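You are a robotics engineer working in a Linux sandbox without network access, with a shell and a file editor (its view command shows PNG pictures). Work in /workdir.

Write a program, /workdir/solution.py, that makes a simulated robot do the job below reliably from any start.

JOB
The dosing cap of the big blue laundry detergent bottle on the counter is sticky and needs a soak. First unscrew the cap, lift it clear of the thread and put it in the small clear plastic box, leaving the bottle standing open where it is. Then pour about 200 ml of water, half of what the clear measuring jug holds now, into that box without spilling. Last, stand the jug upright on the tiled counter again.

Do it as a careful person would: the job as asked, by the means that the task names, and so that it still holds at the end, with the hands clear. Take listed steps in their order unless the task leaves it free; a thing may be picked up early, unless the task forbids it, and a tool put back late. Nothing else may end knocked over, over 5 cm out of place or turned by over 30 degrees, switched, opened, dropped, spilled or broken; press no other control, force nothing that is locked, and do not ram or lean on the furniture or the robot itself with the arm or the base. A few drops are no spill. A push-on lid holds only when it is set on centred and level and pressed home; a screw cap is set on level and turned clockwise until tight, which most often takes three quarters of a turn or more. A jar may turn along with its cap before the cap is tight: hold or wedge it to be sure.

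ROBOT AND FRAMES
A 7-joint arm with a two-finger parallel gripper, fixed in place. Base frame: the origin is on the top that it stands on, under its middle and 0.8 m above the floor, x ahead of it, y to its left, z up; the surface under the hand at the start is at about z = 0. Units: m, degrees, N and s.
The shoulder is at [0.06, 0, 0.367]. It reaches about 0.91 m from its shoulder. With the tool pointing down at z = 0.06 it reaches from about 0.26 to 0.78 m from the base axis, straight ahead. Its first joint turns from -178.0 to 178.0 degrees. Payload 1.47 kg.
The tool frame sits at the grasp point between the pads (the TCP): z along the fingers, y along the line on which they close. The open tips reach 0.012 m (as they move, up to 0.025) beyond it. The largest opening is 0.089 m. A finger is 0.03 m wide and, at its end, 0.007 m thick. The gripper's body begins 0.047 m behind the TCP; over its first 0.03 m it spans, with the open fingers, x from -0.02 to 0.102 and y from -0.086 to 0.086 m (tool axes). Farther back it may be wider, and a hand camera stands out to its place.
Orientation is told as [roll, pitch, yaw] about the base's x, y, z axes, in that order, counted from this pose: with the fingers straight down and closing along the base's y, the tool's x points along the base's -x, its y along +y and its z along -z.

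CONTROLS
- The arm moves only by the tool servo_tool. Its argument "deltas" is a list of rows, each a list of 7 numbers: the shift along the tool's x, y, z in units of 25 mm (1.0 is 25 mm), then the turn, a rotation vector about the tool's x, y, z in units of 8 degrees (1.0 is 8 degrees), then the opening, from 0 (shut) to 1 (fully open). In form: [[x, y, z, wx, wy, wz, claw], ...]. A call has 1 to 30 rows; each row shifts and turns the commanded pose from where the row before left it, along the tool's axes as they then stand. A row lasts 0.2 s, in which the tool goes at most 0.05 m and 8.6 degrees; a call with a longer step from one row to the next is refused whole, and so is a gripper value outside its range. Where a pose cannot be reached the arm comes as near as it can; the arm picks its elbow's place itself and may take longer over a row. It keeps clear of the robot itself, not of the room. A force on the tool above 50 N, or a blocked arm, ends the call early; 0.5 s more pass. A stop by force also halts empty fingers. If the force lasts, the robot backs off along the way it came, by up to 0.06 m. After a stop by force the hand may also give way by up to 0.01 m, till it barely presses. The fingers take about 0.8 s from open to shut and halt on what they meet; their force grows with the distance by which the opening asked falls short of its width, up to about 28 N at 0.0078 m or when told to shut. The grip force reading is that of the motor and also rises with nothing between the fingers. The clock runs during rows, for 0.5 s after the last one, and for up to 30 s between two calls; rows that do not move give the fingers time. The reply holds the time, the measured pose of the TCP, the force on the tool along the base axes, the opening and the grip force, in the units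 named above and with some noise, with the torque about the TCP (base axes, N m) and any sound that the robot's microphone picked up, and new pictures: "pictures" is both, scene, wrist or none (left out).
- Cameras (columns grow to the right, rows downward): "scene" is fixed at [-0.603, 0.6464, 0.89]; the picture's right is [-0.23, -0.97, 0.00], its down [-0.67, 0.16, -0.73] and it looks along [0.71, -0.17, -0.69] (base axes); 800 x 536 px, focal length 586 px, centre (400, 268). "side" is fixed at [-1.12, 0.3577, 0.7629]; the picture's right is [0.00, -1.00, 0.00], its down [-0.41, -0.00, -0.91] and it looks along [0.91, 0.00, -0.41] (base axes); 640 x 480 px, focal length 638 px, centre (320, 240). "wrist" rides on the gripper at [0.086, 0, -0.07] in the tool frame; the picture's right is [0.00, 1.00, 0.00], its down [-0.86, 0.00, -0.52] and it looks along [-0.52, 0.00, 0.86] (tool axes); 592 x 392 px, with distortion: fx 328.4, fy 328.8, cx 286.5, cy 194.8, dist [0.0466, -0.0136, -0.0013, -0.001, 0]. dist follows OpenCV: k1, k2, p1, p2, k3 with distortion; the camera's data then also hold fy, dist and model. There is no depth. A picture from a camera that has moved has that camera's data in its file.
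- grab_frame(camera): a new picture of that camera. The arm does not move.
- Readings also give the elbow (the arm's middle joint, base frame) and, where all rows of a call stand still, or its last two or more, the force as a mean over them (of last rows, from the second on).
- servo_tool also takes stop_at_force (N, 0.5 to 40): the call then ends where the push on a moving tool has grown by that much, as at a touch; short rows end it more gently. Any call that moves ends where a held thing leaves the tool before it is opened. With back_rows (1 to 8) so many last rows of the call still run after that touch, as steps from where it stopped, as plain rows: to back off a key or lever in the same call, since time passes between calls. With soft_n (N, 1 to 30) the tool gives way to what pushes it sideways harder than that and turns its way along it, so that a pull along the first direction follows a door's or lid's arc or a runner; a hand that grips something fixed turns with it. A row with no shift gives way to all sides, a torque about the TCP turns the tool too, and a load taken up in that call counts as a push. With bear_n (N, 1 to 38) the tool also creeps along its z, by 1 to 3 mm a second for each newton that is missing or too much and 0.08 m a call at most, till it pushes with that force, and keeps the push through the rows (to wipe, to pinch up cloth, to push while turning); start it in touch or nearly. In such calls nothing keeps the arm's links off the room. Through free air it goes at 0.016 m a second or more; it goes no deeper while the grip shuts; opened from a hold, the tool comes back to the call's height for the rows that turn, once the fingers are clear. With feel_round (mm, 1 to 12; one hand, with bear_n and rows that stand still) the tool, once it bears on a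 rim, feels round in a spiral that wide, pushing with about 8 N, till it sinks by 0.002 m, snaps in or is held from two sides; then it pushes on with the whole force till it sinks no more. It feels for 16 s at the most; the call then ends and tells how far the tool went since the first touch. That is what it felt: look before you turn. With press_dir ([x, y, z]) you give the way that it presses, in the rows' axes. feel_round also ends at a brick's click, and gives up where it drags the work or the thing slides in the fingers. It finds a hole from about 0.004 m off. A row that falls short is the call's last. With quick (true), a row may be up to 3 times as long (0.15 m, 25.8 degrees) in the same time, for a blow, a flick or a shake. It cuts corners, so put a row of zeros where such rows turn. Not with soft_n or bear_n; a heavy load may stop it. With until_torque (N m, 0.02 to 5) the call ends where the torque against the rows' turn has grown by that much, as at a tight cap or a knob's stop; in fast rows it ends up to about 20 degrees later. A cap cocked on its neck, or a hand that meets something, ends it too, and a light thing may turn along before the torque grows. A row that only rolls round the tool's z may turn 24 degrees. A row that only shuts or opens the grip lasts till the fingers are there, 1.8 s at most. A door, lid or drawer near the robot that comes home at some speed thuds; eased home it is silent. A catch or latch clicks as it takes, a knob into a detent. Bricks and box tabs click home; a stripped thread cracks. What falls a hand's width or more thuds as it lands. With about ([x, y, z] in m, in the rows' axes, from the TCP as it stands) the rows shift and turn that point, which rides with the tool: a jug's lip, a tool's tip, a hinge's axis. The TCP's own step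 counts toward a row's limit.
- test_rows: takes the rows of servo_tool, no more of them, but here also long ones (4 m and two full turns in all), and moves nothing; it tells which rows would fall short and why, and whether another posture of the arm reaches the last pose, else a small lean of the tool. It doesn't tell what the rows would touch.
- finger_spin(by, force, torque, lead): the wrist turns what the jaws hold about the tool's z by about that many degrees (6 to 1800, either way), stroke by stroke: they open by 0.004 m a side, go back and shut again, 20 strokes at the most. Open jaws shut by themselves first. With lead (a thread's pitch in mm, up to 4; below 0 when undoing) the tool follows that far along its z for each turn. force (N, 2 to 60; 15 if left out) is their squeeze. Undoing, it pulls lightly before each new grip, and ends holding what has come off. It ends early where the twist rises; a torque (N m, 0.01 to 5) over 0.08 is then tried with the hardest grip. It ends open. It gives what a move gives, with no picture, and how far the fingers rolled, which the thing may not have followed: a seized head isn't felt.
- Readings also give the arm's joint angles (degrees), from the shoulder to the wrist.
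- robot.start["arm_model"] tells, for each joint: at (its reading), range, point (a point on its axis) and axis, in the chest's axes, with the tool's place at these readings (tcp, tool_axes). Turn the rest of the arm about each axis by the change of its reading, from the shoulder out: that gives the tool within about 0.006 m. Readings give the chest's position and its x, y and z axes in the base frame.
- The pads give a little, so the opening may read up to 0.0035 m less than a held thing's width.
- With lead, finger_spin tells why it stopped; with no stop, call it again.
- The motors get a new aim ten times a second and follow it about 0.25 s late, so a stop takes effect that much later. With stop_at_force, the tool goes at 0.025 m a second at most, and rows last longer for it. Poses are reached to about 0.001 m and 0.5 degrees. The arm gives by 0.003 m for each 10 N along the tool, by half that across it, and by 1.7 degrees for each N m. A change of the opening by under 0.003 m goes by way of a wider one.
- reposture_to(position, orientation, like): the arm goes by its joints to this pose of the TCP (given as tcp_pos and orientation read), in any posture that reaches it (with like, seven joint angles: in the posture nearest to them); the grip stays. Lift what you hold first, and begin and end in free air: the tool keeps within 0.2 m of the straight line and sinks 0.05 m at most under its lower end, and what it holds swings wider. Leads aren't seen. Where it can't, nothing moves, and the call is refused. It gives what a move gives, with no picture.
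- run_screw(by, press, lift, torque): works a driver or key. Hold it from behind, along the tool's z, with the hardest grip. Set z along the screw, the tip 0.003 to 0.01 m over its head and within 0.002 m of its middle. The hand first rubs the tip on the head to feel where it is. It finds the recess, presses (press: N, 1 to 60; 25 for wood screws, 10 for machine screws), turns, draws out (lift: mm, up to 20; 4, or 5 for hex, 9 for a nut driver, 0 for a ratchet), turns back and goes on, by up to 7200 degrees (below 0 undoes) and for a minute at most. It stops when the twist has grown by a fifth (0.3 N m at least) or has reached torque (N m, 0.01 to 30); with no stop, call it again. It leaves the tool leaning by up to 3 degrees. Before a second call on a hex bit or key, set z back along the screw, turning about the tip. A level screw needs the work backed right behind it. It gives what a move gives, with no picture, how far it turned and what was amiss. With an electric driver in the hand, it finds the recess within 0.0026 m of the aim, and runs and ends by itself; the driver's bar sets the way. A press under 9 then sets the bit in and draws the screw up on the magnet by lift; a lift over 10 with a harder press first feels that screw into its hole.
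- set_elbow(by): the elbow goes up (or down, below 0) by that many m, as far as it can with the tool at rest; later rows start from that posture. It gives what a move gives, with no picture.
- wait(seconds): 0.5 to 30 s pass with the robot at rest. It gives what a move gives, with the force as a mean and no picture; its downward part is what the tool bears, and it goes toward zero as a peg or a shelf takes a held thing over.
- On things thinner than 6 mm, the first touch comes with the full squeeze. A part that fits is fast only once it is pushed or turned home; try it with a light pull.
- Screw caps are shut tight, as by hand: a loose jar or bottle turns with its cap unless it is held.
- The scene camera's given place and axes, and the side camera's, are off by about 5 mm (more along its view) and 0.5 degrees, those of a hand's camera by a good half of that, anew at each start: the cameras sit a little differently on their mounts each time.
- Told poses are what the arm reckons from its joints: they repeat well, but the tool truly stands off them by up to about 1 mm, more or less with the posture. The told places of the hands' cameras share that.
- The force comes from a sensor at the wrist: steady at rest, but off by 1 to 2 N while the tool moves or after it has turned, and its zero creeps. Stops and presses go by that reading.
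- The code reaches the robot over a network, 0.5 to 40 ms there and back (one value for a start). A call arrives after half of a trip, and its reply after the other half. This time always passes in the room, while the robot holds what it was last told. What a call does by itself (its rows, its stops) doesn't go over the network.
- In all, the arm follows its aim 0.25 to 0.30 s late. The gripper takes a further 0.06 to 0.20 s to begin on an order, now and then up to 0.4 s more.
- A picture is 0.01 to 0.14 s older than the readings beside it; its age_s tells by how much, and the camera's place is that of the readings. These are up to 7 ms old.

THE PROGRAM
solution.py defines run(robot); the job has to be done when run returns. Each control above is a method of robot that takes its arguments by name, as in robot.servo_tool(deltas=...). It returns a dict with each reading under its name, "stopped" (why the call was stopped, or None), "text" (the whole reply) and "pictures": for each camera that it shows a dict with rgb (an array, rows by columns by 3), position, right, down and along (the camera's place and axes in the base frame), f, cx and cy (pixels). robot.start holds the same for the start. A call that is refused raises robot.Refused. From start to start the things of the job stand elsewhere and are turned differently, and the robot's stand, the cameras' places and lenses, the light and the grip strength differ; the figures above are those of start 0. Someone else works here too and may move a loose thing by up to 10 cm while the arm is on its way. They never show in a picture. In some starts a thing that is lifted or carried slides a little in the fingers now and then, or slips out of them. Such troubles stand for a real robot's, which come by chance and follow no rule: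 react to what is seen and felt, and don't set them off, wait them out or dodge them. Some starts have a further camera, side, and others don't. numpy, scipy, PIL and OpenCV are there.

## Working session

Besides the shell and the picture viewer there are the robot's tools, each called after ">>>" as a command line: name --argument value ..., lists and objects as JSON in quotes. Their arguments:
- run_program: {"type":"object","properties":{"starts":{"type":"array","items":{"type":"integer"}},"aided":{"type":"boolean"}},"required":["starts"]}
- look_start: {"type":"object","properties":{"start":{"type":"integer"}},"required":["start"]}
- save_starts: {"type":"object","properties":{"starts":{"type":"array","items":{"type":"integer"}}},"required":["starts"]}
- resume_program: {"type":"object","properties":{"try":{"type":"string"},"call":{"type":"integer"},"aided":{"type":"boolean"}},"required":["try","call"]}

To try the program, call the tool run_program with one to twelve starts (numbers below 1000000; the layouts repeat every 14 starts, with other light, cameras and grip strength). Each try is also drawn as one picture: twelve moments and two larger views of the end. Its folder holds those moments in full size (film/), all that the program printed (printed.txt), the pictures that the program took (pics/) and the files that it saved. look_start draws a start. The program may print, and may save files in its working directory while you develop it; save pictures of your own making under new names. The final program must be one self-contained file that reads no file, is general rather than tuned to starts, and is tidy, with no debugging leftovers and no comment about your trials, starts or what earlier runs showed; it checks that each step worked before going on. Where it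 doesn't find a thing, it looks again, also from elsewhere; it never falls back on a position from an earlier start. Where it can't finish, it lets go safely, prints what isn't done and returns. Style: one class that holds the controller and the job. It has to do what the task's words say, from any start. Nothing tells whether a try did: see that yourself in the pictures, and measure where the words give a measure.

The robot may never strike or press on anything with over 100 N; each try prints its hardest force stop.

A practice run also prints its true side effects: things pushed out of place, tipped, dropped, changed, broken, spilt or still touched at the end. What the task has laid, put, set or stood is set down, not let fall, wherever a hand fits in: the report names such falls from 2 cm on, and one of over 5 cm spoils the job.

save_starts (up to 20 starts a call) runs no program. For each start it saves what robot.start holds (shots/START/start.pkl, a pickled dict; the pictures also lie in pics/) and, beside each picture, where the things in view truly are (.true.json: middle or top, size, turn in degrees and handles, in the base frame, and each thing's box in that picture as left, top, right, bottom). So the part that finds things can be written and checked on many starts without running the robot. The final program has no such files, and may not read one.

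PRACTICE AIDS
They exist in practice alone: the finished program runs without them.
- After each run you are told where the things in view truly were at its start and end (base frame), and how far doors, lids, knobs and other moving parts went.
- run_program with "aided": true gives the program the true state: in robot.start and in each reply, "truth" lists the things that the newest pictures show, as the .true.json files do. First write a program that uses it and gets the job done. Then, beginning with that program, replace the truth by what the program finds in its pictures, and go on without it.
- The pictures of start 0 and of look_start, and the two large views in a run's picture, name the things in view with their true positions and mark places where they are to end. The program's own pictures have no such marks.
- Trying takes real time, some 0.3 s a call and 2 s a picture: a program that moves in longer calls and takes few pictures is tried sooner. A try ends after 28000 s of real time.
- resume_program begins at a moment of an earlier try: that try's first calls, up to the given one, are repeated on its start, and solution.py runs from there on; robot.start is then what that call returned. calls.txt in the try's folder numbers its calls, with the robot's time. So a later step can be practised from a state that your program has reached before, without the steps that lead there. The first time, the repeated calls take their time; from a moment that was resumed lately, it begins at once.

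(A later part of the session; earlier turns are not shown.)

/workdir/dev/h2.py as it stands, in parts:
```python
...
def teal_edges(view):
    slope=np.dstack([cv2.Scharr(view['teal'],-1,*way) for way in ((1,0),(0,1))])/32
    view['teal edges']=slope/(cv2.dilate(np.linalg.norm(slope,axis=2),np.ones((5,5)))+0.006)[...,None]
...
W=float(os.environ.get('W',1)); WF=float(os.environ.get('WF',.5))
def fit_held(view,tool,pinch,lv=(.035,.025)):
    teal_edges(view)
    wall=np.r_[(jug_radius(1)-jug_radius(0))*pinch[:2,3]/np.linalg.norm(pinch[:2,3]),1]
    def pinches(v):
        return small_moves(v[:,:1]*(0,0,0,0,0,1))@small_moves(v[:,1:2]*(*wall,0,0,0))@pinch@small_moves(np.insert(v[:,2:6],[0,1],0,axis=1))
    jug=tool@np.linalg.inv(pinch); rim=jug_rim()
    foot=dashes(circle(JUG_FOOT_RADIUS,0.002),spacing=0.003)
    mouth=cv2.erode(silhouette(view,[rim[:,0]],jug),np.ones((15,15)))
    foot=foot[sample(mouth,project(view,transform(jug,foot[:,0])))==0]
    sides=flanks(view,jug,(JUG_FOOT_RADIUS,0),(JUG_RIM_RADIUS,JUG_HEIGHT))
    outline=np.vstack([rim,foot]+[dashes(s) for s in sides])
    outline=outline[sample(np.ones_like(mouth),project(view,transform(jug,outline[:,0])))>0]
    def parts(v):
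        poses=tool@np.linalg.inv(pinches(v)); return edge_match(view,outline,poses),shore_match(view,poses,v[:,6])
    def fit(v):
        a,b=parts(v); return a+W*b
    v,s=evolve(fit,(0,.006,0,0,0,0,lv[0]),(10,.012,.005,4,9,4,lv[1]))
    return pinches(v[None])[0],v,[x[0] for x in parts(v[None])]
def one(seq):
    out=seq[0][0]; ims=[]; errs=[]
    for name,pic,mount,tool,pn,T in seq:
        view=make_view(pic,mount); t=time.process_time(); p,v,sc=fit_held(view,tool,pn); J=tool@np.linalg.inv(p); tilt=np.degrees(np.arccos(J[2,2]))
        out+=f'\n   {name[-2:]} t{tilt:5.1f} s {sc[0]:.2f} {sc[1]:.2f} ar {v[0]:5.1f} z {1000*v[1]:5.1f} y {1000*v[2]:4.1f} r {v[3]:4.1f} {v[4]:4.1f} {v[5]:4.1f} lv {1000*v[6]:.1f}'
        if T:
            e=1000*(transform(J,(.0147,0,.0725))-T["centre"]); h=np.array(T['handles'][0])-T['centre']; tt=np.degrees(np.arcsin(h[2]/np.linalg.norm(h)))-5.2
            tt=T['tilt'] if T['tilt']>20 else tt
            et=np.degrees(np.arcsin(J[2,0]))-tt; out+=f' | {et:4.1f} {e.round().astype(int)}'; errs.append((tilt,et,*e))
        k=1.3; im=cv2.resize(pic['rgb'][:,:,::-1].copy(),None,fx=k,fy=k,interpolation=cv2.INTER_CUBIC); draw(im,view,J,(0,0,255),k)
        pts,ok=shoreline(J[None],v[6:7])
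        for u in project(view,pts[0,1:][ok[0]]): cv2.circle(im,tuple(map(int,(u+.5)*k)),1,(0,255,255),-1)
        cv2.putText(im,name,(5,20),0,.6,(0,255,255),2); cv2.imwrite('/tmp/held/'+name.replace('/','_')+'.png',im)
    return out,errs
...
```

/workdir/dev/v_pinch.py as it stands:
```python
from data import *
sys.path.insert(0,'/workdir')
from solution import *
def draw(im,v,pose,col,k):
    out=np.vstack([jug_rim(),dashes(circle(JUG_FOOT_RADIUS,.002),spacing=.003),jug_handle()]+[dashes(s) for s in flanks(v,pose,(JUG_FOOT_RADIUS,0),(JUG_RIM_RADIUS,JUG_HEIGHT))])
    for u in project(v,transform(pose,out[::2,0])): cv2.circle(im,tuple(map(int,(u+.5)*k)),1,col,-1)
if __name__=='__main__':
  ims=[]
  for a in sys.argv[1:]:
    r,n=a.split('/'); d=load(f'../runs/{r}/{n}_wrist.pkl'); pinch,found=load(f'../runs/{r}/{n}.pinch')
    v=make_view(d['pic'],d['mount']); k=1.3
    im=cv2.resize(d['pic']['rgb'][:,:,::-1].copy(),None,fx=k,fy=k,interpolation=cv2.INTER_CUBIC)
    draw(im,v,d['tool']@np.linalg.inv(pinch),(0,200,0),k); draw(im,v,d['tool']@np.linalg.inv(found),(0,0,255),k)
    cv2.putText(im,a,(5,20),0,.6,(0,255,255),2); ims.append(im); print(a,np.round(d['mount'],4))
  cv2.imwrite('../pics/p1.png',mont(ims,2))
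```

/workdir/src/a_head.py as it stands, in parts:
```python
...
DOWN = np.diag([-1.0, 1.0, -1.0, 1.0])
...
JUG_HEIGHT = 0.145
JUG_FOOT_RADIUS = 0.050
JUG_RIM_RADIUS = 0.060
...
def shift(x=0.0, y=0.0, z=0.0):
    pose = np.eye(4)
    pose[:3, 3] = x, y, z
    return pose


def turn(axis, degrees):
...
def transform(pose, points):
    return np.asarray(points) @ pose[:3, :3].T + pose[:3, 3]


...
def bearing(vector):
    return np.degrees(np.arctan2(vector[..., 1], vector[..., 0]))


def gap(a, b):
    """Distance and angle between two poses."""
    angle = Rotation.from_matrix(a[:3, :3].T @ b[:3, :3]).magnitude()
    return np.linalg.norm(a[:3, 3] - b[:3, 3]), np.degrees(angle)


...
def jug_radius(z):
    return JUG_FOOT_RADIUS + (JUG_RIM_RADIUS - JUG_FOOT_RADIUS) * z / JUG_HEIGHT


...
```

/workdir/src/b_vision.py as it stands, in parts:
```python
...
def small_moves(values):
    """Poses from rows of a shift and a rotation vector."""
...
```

```bash
cd /workdir/dev && python - <<'E'
s=open('h2.py').read()
i=s.index('def fit_held'); j=s.index('    jug=tool@')
s=s[:i]+'''def pinch_poses(v,facing):
    taper = np.degrees(np.arctan2(JUG_RIM_RADIUS - JUG_FOOT_RADIUS, JUG_HEIGHT))
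    around,height,lean=v[:,:1],v[:,1:2],v[:,2:3]
    return (small_moves(around*(0,0,0,0,0,1))@small_moves((jug_radius(height)-0.003+v[:,3:4])*(1,0,0,0,0,0)+height*(0,0,1,0,0,0)+(taper+v[:,4:5])*(0,0,0,0,1,0)+v[:,5:6]*(0,0,0,0,0,1))
            @turn('z',90*facing)@small_moves(lean*(0,0,0,0,1,0))@DOWN@shift(z=-.01))
def evolve(score, middle, spans):
    dice = np.random.default_rng(0)
    pool = dice.uniform(-1, 1, (4000, len(middle)))
    pool[:1500,:3]*=.2
    scores = np.concatenate([score(middle + part * spans) for part in np.split(pool, 8)])
    for keep in np.geomspace(200, 20, 30).astype(int):
        best = np.argsort(-scores)[:keep]
        a, b, c = pool[dice.choice(best, (3, 400))]
        tries = np.clip(a + dice.uniform(0.05, 0.7, (400, 1)) * (b - c), -1, 1)
        pool, scores = np.vstack([pool[best], tries]), np.r_[scores[best], score(middle + tries * spans)]
    return middle + pool[np.argmax(scores)] * spans, scores.max()
def fit_held(view,tool,hold,facing,lv=(.033,.027)):
    teal_edges(view)
    def pinches(v): return pinch_poses(v,facing)
    pinch=pinches(np.r_[hold[:3],0,0,0][None])[0]
'''+s[j:]
s=s.replace("v,s=evolve(fit,(0,.006,0,0,0,0,lv[0]),(10,.012,.005,4,9,4,lv[1]))","v,s=evolve(fit,(*hold[:3],0,0,0,lv[0]),(12,.014,9,.0015,1.5,1.5,lv[1]))")
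s=s.replace("    for name,pic,mount,tool,pn,T in seq:\n","""    pn=seq[0][4]; c=transform(pn,(0,0,.01)); facing=np.sign(pn[:2,1]@pn[:2,3])*-1; hold=np.array([bearing(c),c[2],abs(np.degrees(np.arcsin(pn[2,0])))]); h0=hold.copy()
    assert gap(pinch_poses(np.r_[hold,0,0,0][None],facing)[0],pn)[1]<6
    for name,pic,mount,tool,pn,T in seq:
""")
s=s.replace("p,v,sc=fit_held(view,tool,pn);","p,v,sc=fit_held(view,tool,hold,facing); hold=v[:3];")
s=s.replace("ar {v[0]:5.1f} z {1000*v[1]:5.1f} y {1000*v[2]:4.1f} r {v[3]:4.1f} {v[4]:4.1f} {v[5]:4.1f}","ar {v[0]-h0[0]:5.1f} z {1000*(v[1]-h0[1]):5.1f} lean {v[2]-h0[2]:4.1f} y {1000*v[3]:4.1f} r {v[4]:4.1f} {v[5]:4.1f}")
open('h2.py','w').write(s)
E
export OMP_NUM_THREADS=1; time python h2.py '012_start(1|2|4|5|7|8)/|020_start(3|6)'
```

```text
012_start1/19
   19 t  0.9 s 0.43 0.44 ar   3.2 z  -0.9 lean  0.3 y  0.4 r -0.8 -0.1 lv 54.7 |  0.4 [-1  0  2]
   20 t  2.2 s 0.42 0.42 ar   3.5 z   2.7 lean -1.7 y  0.3 r -0.7  0.2 lv 55.6 |  0.3 [ 0 -1  1]
   21 t 46.9 s 0.36 0.27 ar  -1.5 z   7.9 lean -2.8 y  0.4 r -1.0  1.5 lv 55.0 | -1.2 [ 2  4 -3]
   22 t 62.0 s 0.40 0.08 ar   2.2 z   1.7 lean -1.7 y  0.2 r -0.7 -1.1 lv 21.3 | -0.1 [-2 -1 -1]
   23 t  4.9 s 0.36 0.42 ar   0.6 z  10.8 lean -4.9 y  0.9 r -0.5  0.2 lv 40.5 |  0.5 [-2  1 -1]
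012_start2/22
   22 t  1.0 s 0.40 0.41 ar   1.1 z   1.7 lean  0.3 y -1.4 r -0.5 -0.6 lv 57.1 | -0.3 [-1  0 -2]
   23 t  0.9 s 0.33 0.42 ar  -2.5 z   0.4 lean -0.9 y -1.5 r -0.2 -1.5 lv 54.1 |  0.8 [-1 -3  2]
   24 t 48.2 s 0.40 0.11 ar  -1.3 z   3.3 lean -1.7 y -1.5 r -0.6 -1.3 lv 52.4 |  0.2 [ 0 -2  0]
   25 t 62.3 s 0.44 0.04 ar  -1.7 z   3.5 lean -1.7 y -1.5 r -0.7 -1.1 lv 19.3 |  0.3 [-1 -1 -1]
   26 t  5.3 s 0.32 0.36 ar  -3.3 z   1.5 lean -5.6 y -1.5 r -0.3 -1.5 lv 35.5 | -0.1 [ 0 -3  2]
012_start4/19
   19 t  0.8 s 0.31 0.30 ar   0.4 z  -1.0 lean  0.4 y -0.3 r  0.8 -0.6 lv 55.1 |  0.6 [-1  1  1]
   20 t  0.5 s 0.37 0.29 ar  -2.1 z  -0.3 lean  0.0 y  0.3 r  0.7  0.1 lv 56.0 | -0.4 [0 0 0]
   21 t 46.1 s 0.38 0.10 ar  -4.5 z   3.4 lean -3.7 y -0.4 r -0.0 -0.2 lv 54.1 | -0.2 [1 1 0]
   22 t 60.2 s 0.35 0.04 ar  -2.9 z   3.9 lean -3.8 y -0.0 r -0.1  0.1 lv 28.2 |  0.1 [1 0 0]
   23 t  3.5 s 0.39 0.22 ar  -1.7 z   4.5 lean -3.6 y -0.0 r  0.1  0.6 lv 42.7 |  0.3 [0 0 0]
012_start5/19
   19 t  0.9 s 0.40 0.29 ar   2.5 z   0.7 lean -0.2 y  0.0 r  0.7 -0.1 lv 56.0 | -0.8 [1 1 0]
   20 t  0.5 s 0.35 0.34 ar   3.3 z   6.3 lean  0.0 y  1.0 r  0.6 -1.3 lv 55.3 |  0.4 [-1 -3  0]
   21 t 49.3 s 0.36 0.10 ar   7.0 z  10.8 lean -0.5 y  0.9 r  0.3 -0.3 lv 54.1 | -1.1 [-3 -3  1]
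   22 t 63.4 s 0.31 0.03 ar   5.3 z  11.2 lean -0.8 y  0.6 r  0.2 -0.7 lv 42.1 | -1.0 [-2 -2  2]
   23 t  0.8 s 0.33 0.26 ar   4.9 z   9.7 lean -0.4 y  0.8 r  0.5 -0.9 lv 33.5 |  0.1 [-1 -2  0]
012_start7/19
   19 t  0.5 s 0.50 0.48 ar  -0.2 z  -0.4 lean  0.2 y  1.1 r -0.5 -1.2 lv 54.9 |  0.1 [ 0 -1  0]
   20 t  0.5 s 0.45 0.46 ar  -0.2 z  -0.8 lean  0.3 y  0.1 r -0.6 -1.2 lv 54.8 |  0.4 [-1  0  0]
   21 t 50.0 s 0.50 0.15 ar  -0.8 z   0.3 lean  0.3 y  0.4 r -0.7 -0.7 lv 49.4 | -0.0 [-1  0  0]
   22 t 63.1 s 0.47 0.07 ar  -1.0 z   1.3 lean  0.1 y  0.1 r -0.9 -0.1 lv 9.4 | -0.0 [-1 -1 -1]
   23 t  1.0 s 0.46 0.44 ar   0.1 z   1.9 lean  0.3 y -0.3 r -0.8 -1.5 lv 35.9 | -0.1 [-1  0 -2]
012_start8/19
   19 t  0.6 s 0.42 0.40 ar  -0.3 z  -0.7 lean -0.1 y -1.0 r -0.3  0.2 lv 55.5 | -0.2 [0 1 0]
   20 t  0.3 s 0.37 0.34 ar  -1.9 z   5.7 lean  0.3 y -1.4 r  0.2  0.2 lv 60.0 |  0.4 [-1  2 -7]
   21 t 50.2 s 0.40 0.10 ar  -3.2 z   3.1 lean  0.2 y -1.5 r -0.2  1.5 lv 56.7 |  0.2 [ 2  1 -3]
   22 t 64.2 s 0.36 0.06 ar  -3.4 z   6.0 lean  0.2 y -1.0 r -0.1  1.5 lv 15.7 |  0.1 [ 6  0 -4]
   23 t  0.4 s 0.34 0.37 ar   0.6 z  14.6 lean  0.1 y -0.8 r  0.4  0.1 lv 45.0 |  0.5 [ -2   0 -16]
020_start3/24
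   24 t  2.9 s 0.33 0.40 ar   6.5 z  12.6 lean -2.7 y -1.5 r  0.2  0.3 lv 59.4
   26 t 43.9 s 0.30 0.25 ar   9.4 z  10.3 lean -3.8 y -0.4 r  0.2 -0.6 lv 59.8
   27 t 60.0 s 0.34 0.08 ar   7.7 z  12.5 lean -3.2 y -1.5 r -0.5  0.7 lv 38.2
   28 t 63.3 s 0.38 0.08 ar   6.9 z   6.5 lean -3.2 y -1.5 r -0.7  1.5 lv 14.7
   29 t 64.1 s 0.35 0.06 ar   6.6 z   8.8 lean -3.2 y -1.5 r -0.7  1.4 lv 9.6
   30 t 44.6 s 0.33 0.28 ar   2.7 z   7.6 lean -3.7 y -0.0 r  0.3  0.1 lv 29.9
020_start6/21
   21 t  1.5 s 0.38 0.43 ar  -1.6 z   0.2 lean -0.3 y -1.3 r -1.2  0.9 lv 56.4
   23 t 38.5 s 0.38 0.50 ar  -2.7 z  -0.7 lean  1.8 y -1.2 r -1.5  1.1 lv 51.7
   24 t 55.9 s 0.35 0.16 ar  -3.5 z  -1.7 lean  2.3 y -1.1 r -1.5  1.5 lv 42.4
   25 t 30.0 s 0.34 0.51 ar  -2.5 z  -0.3 lean  0.2 y -1.5 r -1.1  0.7 lv 53.8
020_start6/31
   31 t  0.7 s 0.38 0.43 ar  -1.5 z  -1.2 lean  0.5 y -1.5 r -0.6 -0.3 lv 55.3
   33 t 45.6 s 0.37 0.28 ar  -4.1 z  -0.2 lean  1.4 y -1.0 r -1.5  1.2 lv 48.5
   34 t 61.3 s 0.36 0.07 ar  -3.0 z   0.0 lean -0.3 y -1.4 r -0.7  0.8 lv 26.1
   35 t 64.5 s 0.36 0.04 ar  -3.6 z   1.2 lean -0.7 y -1.4 r -1.1  1.3 lv 6.0
   36 t 46.6 s 0.34 0.28 ar  -2.5 z  -1.6 lean  0.9 y -1.1 r -1.5  1.1 lv 24.0
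0 18 mean [ 0.2 -0.6 -0.4 -1.1] sd [0.4 0.6 1.3 4.1] max [ 0.8  1.7  2.7 16.2]
20 6 mean [-0.4  0.2  0.2 -1. ] sd [0.6 1.8 2.  1.7] max [1.2 2.6 3.7 3.4]
55 6 mean [-0.1  0.2 -1.  -0.9] sd [0.4 2.6 0.5 1.8] max [1.  5.6 1.8 4.1]
real	0m26.182s
user	0m45.696s
sys	0m0.343s
```

```bash
cd /workdir/dev && sed -i 's/-0.003+v/-0.0035+v/; s/(12,.014,9,.0015,1.5,1.5,lv\[1\])/(12,.014,9,.0025,1.5,2,lv[1])/; s/return a+W\*b/return a+W*b-PR*np.abs((v[:,:3]-hold[:3])\/(12,.014,9)).sum(1)/; s/^W=float/PR=float(os.environ.get("PR",0)); W=float/' h2.py; export OMP_NUM_THREADS=1; for c in "1 0" "0.5 0" "0.5 0.03" "0.3 0.03"; do set -- $c; echo W $1 PR $2; W=$1 PR=$2 python h2.py > /tmp/o_$1_$2.txt; tail -3 /tmp/o_$1_$2.txt; done; grep -A6 "^020_start[36]" /tmp/o_0.5_0.03.txt
```

```text
W 1 PR 0
0 37 mean [ 0.1 -0.2  0.  -0.3] sd [0.4 0.9 1.5 1.6] max [1.1 2.  4.1 5.1]
20 12 mean [-0.6  0.2  0.4 -0.9] sd [0.6 2.1 2.  1.6] max [1.6 5.9 4.2 3.8]
55 12 mean [-0.3  0.2 -0.3 -0.5] sd [0.5 2.1 1.  1. ] max [1.4 5.5 1.6 2.1]
W 0.5 PR 0
0 37 mean [ 0.1 -0.1  0.1 -0.3] sd [0.4 1.  1.5 1.7] max [1.  2.2 4.1 5.1]
20 12 mean [-0.2 -0.1  0.2 -0.4] sd [0.3 1.2 1.4 1. ] max [0.6 2.2 2.8 2.5]
55 12 mean [-0.2 -0.1 -0.2 -0.3] sd [0.3 1.4 1.2 1. ] max [0.8 2.9 2.5 1.8]
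W 0.5 PR 0.03
0 37 mean [ 0.1 -0.1  0.1 -0.2] sd [0.4 1.  1.4 1.2] max [1.  2.3 4.1 3.3]
20 12 mean [-0.2 -0.   0.1 -0.3] sd [0.3 1.2 1.3 0.9] max [0.8 2.3 2.8 2.1]
55 12 mean [-0.2 -0.  -0.2 -0.3] sd [0.4 1.5 1.3 0.9] max [0.8 2.8 2.5 1.9]
W 0.3 PR 0.03
0 37 mean [ 0.1 -0.   0.1 -0. ] sd [0.3 0.9 1.4 1.3] max [0.9 2.3 4.1 5.1]
20 12 mean [-0.2 -0.1  0.1 -0.3] sd [0.3 1.1 1.4 0.8] max [0.8 2.3 2.8 2.1]
55 12 mean [-0.1 -0.1 -0.1 -0.4] sd [0.3 1.1 1.2 0.9] max [0.5 2.4 2.5 1.6]
020_start3/24
   24 t  3.3 s 0.38 0.41 ar   3.1 z   8.4 lean -3.1 y -2.1 r -0.5  0.4 lv 55.8
   26 t 44.9 s 0.40 0.23 ar   3.3 z   6.5 lean -3.0 y -1.9 r -0.5  1.4 lv 56.7
   27 t 60.1 s 0.40 0.08 ar   3.2 z   6.4 lean -3.2 y -1.6 r -0.7  1.6 lv 33.3
   28 t 63.3 s 0.41 0.09 ar   6.9 z   6.4 lean -3.1 y -1.2 r -0.7  1.4 lv 13.5
   29 t 64.0 s 0.41 0.07 ar   7.0 z   7.7 lean -3.4 y -1.5 r -0.9  1.0 lv 9.1
   30 t 44.9 s 0.40 0.26 ar   5.9 z   7.1 lean -3.4 y -1.6 r -0.8  1.0 lv 29.7
020_start6/21
   21 t  1.3 s 0.40 0.40 ar  -1.8 z   0.1 lean -0.2 y -0.7 r -1.1  0.7 lv 56.7
   23 t 38.7 s 0.38 0.49 ar  -1.3 z  -0.0 lean  2.1 y -0.8 r -1.5  1.2 lv 52.4
   24 t 55.6 s 0.34 0.14 ar  -1.0 z  -0.3 lean  2.0 y -0.8 r -1.5  1.5 lv 44.4
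   25 t 31.9 s 0.35 0.46 ar  -3.2 z   0.8 lean  2.0 y  0.9 r -1.4 -0.7 lv 51.1
020_start6/31
   31 t  0.7 s 0.39 0.41 ar  -1.4 z  -1.1 lean  0.4 y -1.1 r -0.6 -0.3 lv 55.7
   33 t 45.8 s 0.37 0.25 ar  -1.1 z  -1.1 lean  1.6 y -0.4 r -1.5  0.9 lv 47.7
   34 t 63.0 s 0.37 0.07 ar  -1.8 z  -2.0 lean  1.4 y -0.3 r -1.5  0.6 lv 18.1
   35 t 65.0 s 0.38 0.02 ar  -2.1 z  -1.7 lean -0.2 y -0.7 r -0.9  0.3 lv 10.0
   36 t 46.7 s 0.37 0.27 ar  -2.5 z  -1.7 lean  1.0 y -0.6 r -1.5  1.2 lv 24.1
0 37 mean [ 0.1 -0.1  0.1 -0.2] sd [0.4 1.  1.4 1.2] max [1.  2.3 4.1 3.3]
```

```bash
cd /workdir/dev && sed -i 's/(12,.014,9,.0025,1.5,2,lv\[1\])/(12,.014,9,.0025,2,2,lv[1])/' h2.py; export OMP_NUM_THREADS=1; W=0.3 PR=0.03 python h2.py > /tmp/o.txt; tail -3 /tmp/o.txt; sed -n '/^018/,$p' /tmp/o.txt | cut -c1-90
```

```text
0 37 mean [ 0.1 -0.1  0.1 -0. ] sd [0.3 1.  1.4 1.2] max [0.8 1.9 3.8 5.1]
20 12 mean [-0.2 -0.2  0.2 -0.3] sd [0.4 1.2 1.4 0.9] max [0.8 2.4 2.8 2.1]
55 12 mean [-0.1  0.  -0.2 -0.4] sd [0.3 1.2 1.3 0.9] max [0.8 2.4 2.5 1.8]
018_start12/21
   21 t  0.5 s 0.39 0.33 ar   1.7 z   0.2 lean  0.2 y -1.0 r -0.5 -1.5 lv 54.7
   23 t 44.4 s 0.40 0.18 ar   1.4 z  -0.6 lean -0.1 y  0.0 r -1.0 -0.3 lv 51.9
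   24 t 62.2 s 0.39 0.07 ar   1.1 z  -0.6 lean -0.0 y -0.3 r -1.0  0.1 lv 21.6
   25 t 65.2 s 0.42 0.03 ar   1.5 z  -1.0 lean -0.0 y -0.2 r -1.0 -0.3 lv 6.4
   26 t 44.9 s 0.40 0.13 ar   2.1 z  -0.4 lean -0.2 y -0.4 r -1.1 -0.5 lv 25.0
019_start0/21
   21 t  1.6 s 0.39 0.33 ar  -1.4 z   2.4 lean -1.6 y -0.6 r -0.3 -1.3 lv 53.1
   23 t 44.6 s 0.45 0.23 ar  -1.8 z   4.1 lean -2.0 y -0.5 r -0.2 -1.6 lv 56.1
   24 t 59.2 s 0.44 0.05 ar  -1.7 z   5.0 lean -4.6 y -0.6 r -0.4 -1.2 lv 38.5
   25 t 65.0 s 0.42 0.04 ar  -1.5 z   5.9 lean -4.5 y -0.8 r -0.2 -1.4 lv 6.0
   26 t 45.0 s 0.44 0.19 ar  -0.7 z   6.2 lean -4.7 y -0.7 r -0.3 -1.9 lv 29.9
019_start10/22
   22 t  0.8 s 0.41 0.40 ar   1.7 z   4.6 lean -0.4 y  0.5 r -0.7 -0.8 lv 59.1
   24 t 44.6 s 0.45 0.07 ar   1.5 z  -0.2 lean -0.2 y  1.1 r -0.7  0.2 lv 6.2
   25 t 61.8 s 0.45 0.07 ar   0.5 z  -1.4 lean -0.2 y  1.3 r -0.7 -0.0 lv 8.8
   26 t 65.1 s 0.46 0.04 ar   0.5 z  -1.9 lean -0.2 y  1.1 r -0.8  0.6 lv 36.8
   27 t 45.5 s 0.47 0.17 ar   1.2 z  -1.0 lean -0.1 y  1.0 r -0.7  0.0 lv 23.6
019_start2/21
   21 t  0.6 s 0.38 0.41 ar   2.3 z  -0.3 lean -0.2 y -1.3 r -0.5 -1.8 lv 55.8
   23 t 45.2 s 0.45 0.18 ar   1.9 z  -0.4 lean -0.2 y -1.5 r -0.5 -1.0 lv 51.6
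   24 t 62.7 s 0.43 0.06 ar   1.6 z  -0.4 lean -0.3 y -1.5 r -0.7 -0.4 lv 22.3
   25 t 65.6 s 0.42 0.03 ar   2.6 z  -1.0 lean -0.2 y -1.4 r -0.7 -0.6 lv 31.0
   26 t 45.5 s 0.45 0.23 ar   2.4 z  -1.0 lean -0.2 y -1.4 r -0.6 -1.0 lv 24.5
019_start5/23
   23 t  0.7 s 0.35 0.31 ar   1.5 z   0.0 lean  0.2 y  1.6 r  0.6  0.4 lv 54.9
   25 t 44.5 s 0.35 0.11 ar   1.3 z   1.1 lean -0.2 y  2.1 r  0.4  0.2 lv 55.4
   26 t 62.1 s 0.30 0.03 ar   1.4 z   1.0 lean -0.3 y  1.6 r  0.2  0.5 lv 20.5
   27 t 65.5 s 0.31 0.02 ar   2.2 z   2.0 lean -0.1 y  1.6 r  0.3  0.2 lv 26.5
   28 t 45.1 s 0.38 0.07 ar   1.4 z   1.0 lean -0.3 y  1.7 r  0.3  0.4 lv 27.2
020_start1/21
   21 t  1.3 s 0.41 0.42 ar  -2.0 z  -0.5 lean  0.1 y  0.8 r -0.9  0.7 lv 56.9
   23 t 42.4 s 0.45 0.30 ar   0.1 z  -0.3 lean -2.4 y  1.0 r -0.9 -0.9 lv 54.0
   24 t 61.0 s 0.42 0.07 ar   0.9 z   0.1 lean -2.7 y  1.5 r -1.5 -1.6 lv 24.5
   25 t 64.7 s 0.42 0.06 ar   0.5 z  -0.1 lean -2.4 y  1.3 r -1.0 -1.4 lv 6.0
   26 t 45.2 s 0.47 0.17 ar   0.1 z  -0.1 lean -2.4 y  0.9 r -0.8 -0.8 lv 27.2
020_start13/21
   21 t  0.7 s 0.35 0.25 ar   0.8 z   0.3 lean  0.1 y  0.8 r  0.6  0.2 lv 55.7
   25 t 45.0 s 0.41 0.09 ar   1.8 z   0.4 lean  0.0 y  0.5 r  0.7  0.4 lv 54.3
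   26 t 61.7 s 0.44 0.03 ar   1.5 z   0.7 lean -0.1 y  0.8 r  0.6  0.3 lv 16.7
   27 t 64.7 s 0.42 0.01 ar   1.2 z   0.5 lean -0.2 y  0.6 r  0.6  0.4 lv 39.3
   28 t 42.3 s 0.45 0.05 ar   1.6 z   0.7 lean -3.0 y  0.5 r  0.1 -0.5 lv 29.5
020_start3/24
   24 t  3.3 s 0.38 0.41 ar   3.1 z   8.4 lean -3.1 y -2.1 r -0.6  0.4 lv 55.8
   26 t 44.8 s 0.40 0.23 ar   3.3 z   6.5 lean -3.0 y -1.9 r -0.5  1.4 lv 56.6
   27 t 60.0 s 0.41 0.09 ar   6.9 z   7.8 lean -3.3 y -1.7 r -0.8  1.1 lv 35.0
   28 t 63.2 s 0.41 0.10 ar   7.2 z   7.9 lean -3.3 y -1.3 r -0.7  0.9 lv 15.2
   29 t 64.0 s 0.41 0.06 ar   7.0 z   7.8 lean -3.4 y -1.5 r -0.9  1.0 lv 12.4
   30 t 44.8 s 0.40 0.26 ar   5.8 z   7.1 lean -3.4 y -1.6 r -0.8  1.0 lv 29.8
020_start6/21
   21 t  1.4 s 0.40 0.41 ar  -1.6 z   0.3 lean -0.4 y -0.7 r -1.1  0.8 lv 56.6
   23 t 38.4 s 0.41 0.50 ar  -1.3 z   0.7 lean  1.7 y -0.7 r -1.9  1.1 lv 52.2
   24 t 55.1 s 0.38 0.13 ar  -4.8 z  -1.4 lean  1.5 y -0.5 r -2.0  0.8 lv 43.5
   25 t 31.2 s 0.40 0.45 ar  -3.6 z  -0.8 lean  1.4 y -0.5 r -2.0  0.2 lv 50.7
020_start6/31
   31 t  0.9 s 0.38 0.43 ar  -0.0 z  -0.0 lean -0.2 y -1.1 r -0.7  0.7 lv 56.3
   33 t 45.0 s 0.39 0.22 ar  -0.7 z  -0.1 lean  0.7 y -0.3 r -2.0  0.9 lv 48.6
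   34 t 62.2 s 0.38 0.09 ar  -3.4 z  -0.9 lean  0.6 y -0.1 r -2.0  1.0 lv 19.9
   35 t 66.1 s 0.38 0.03 ar  -3.3 z  -0.9 lean  0.8 y -0.2 r -2.0  1.4 lv 33.5
   36 t 46.6 s 0.38 0.27 ar  -3.8 z  -0.3 lean  0.8 y -0.5 r -2.0  0.9 lv 23.8
0 37 mean [ 0.1 -0.1  0.1 -0. ] sd [0.3 1.  1.4 1.2] max [0.8 1.9 3.8 5.1]
20 12 mean [-0.2 -0.2  0.2 -0.3] sd [0.4 1.2 1.4 0.9] max [0.8 2.4 2.8 2.1]
55 12 mean [-0.1  0.  -0.2 -0.4] sd [0.3 1.2 1.3 0.9] max [0.8 2.4 2.5 1.8]
```

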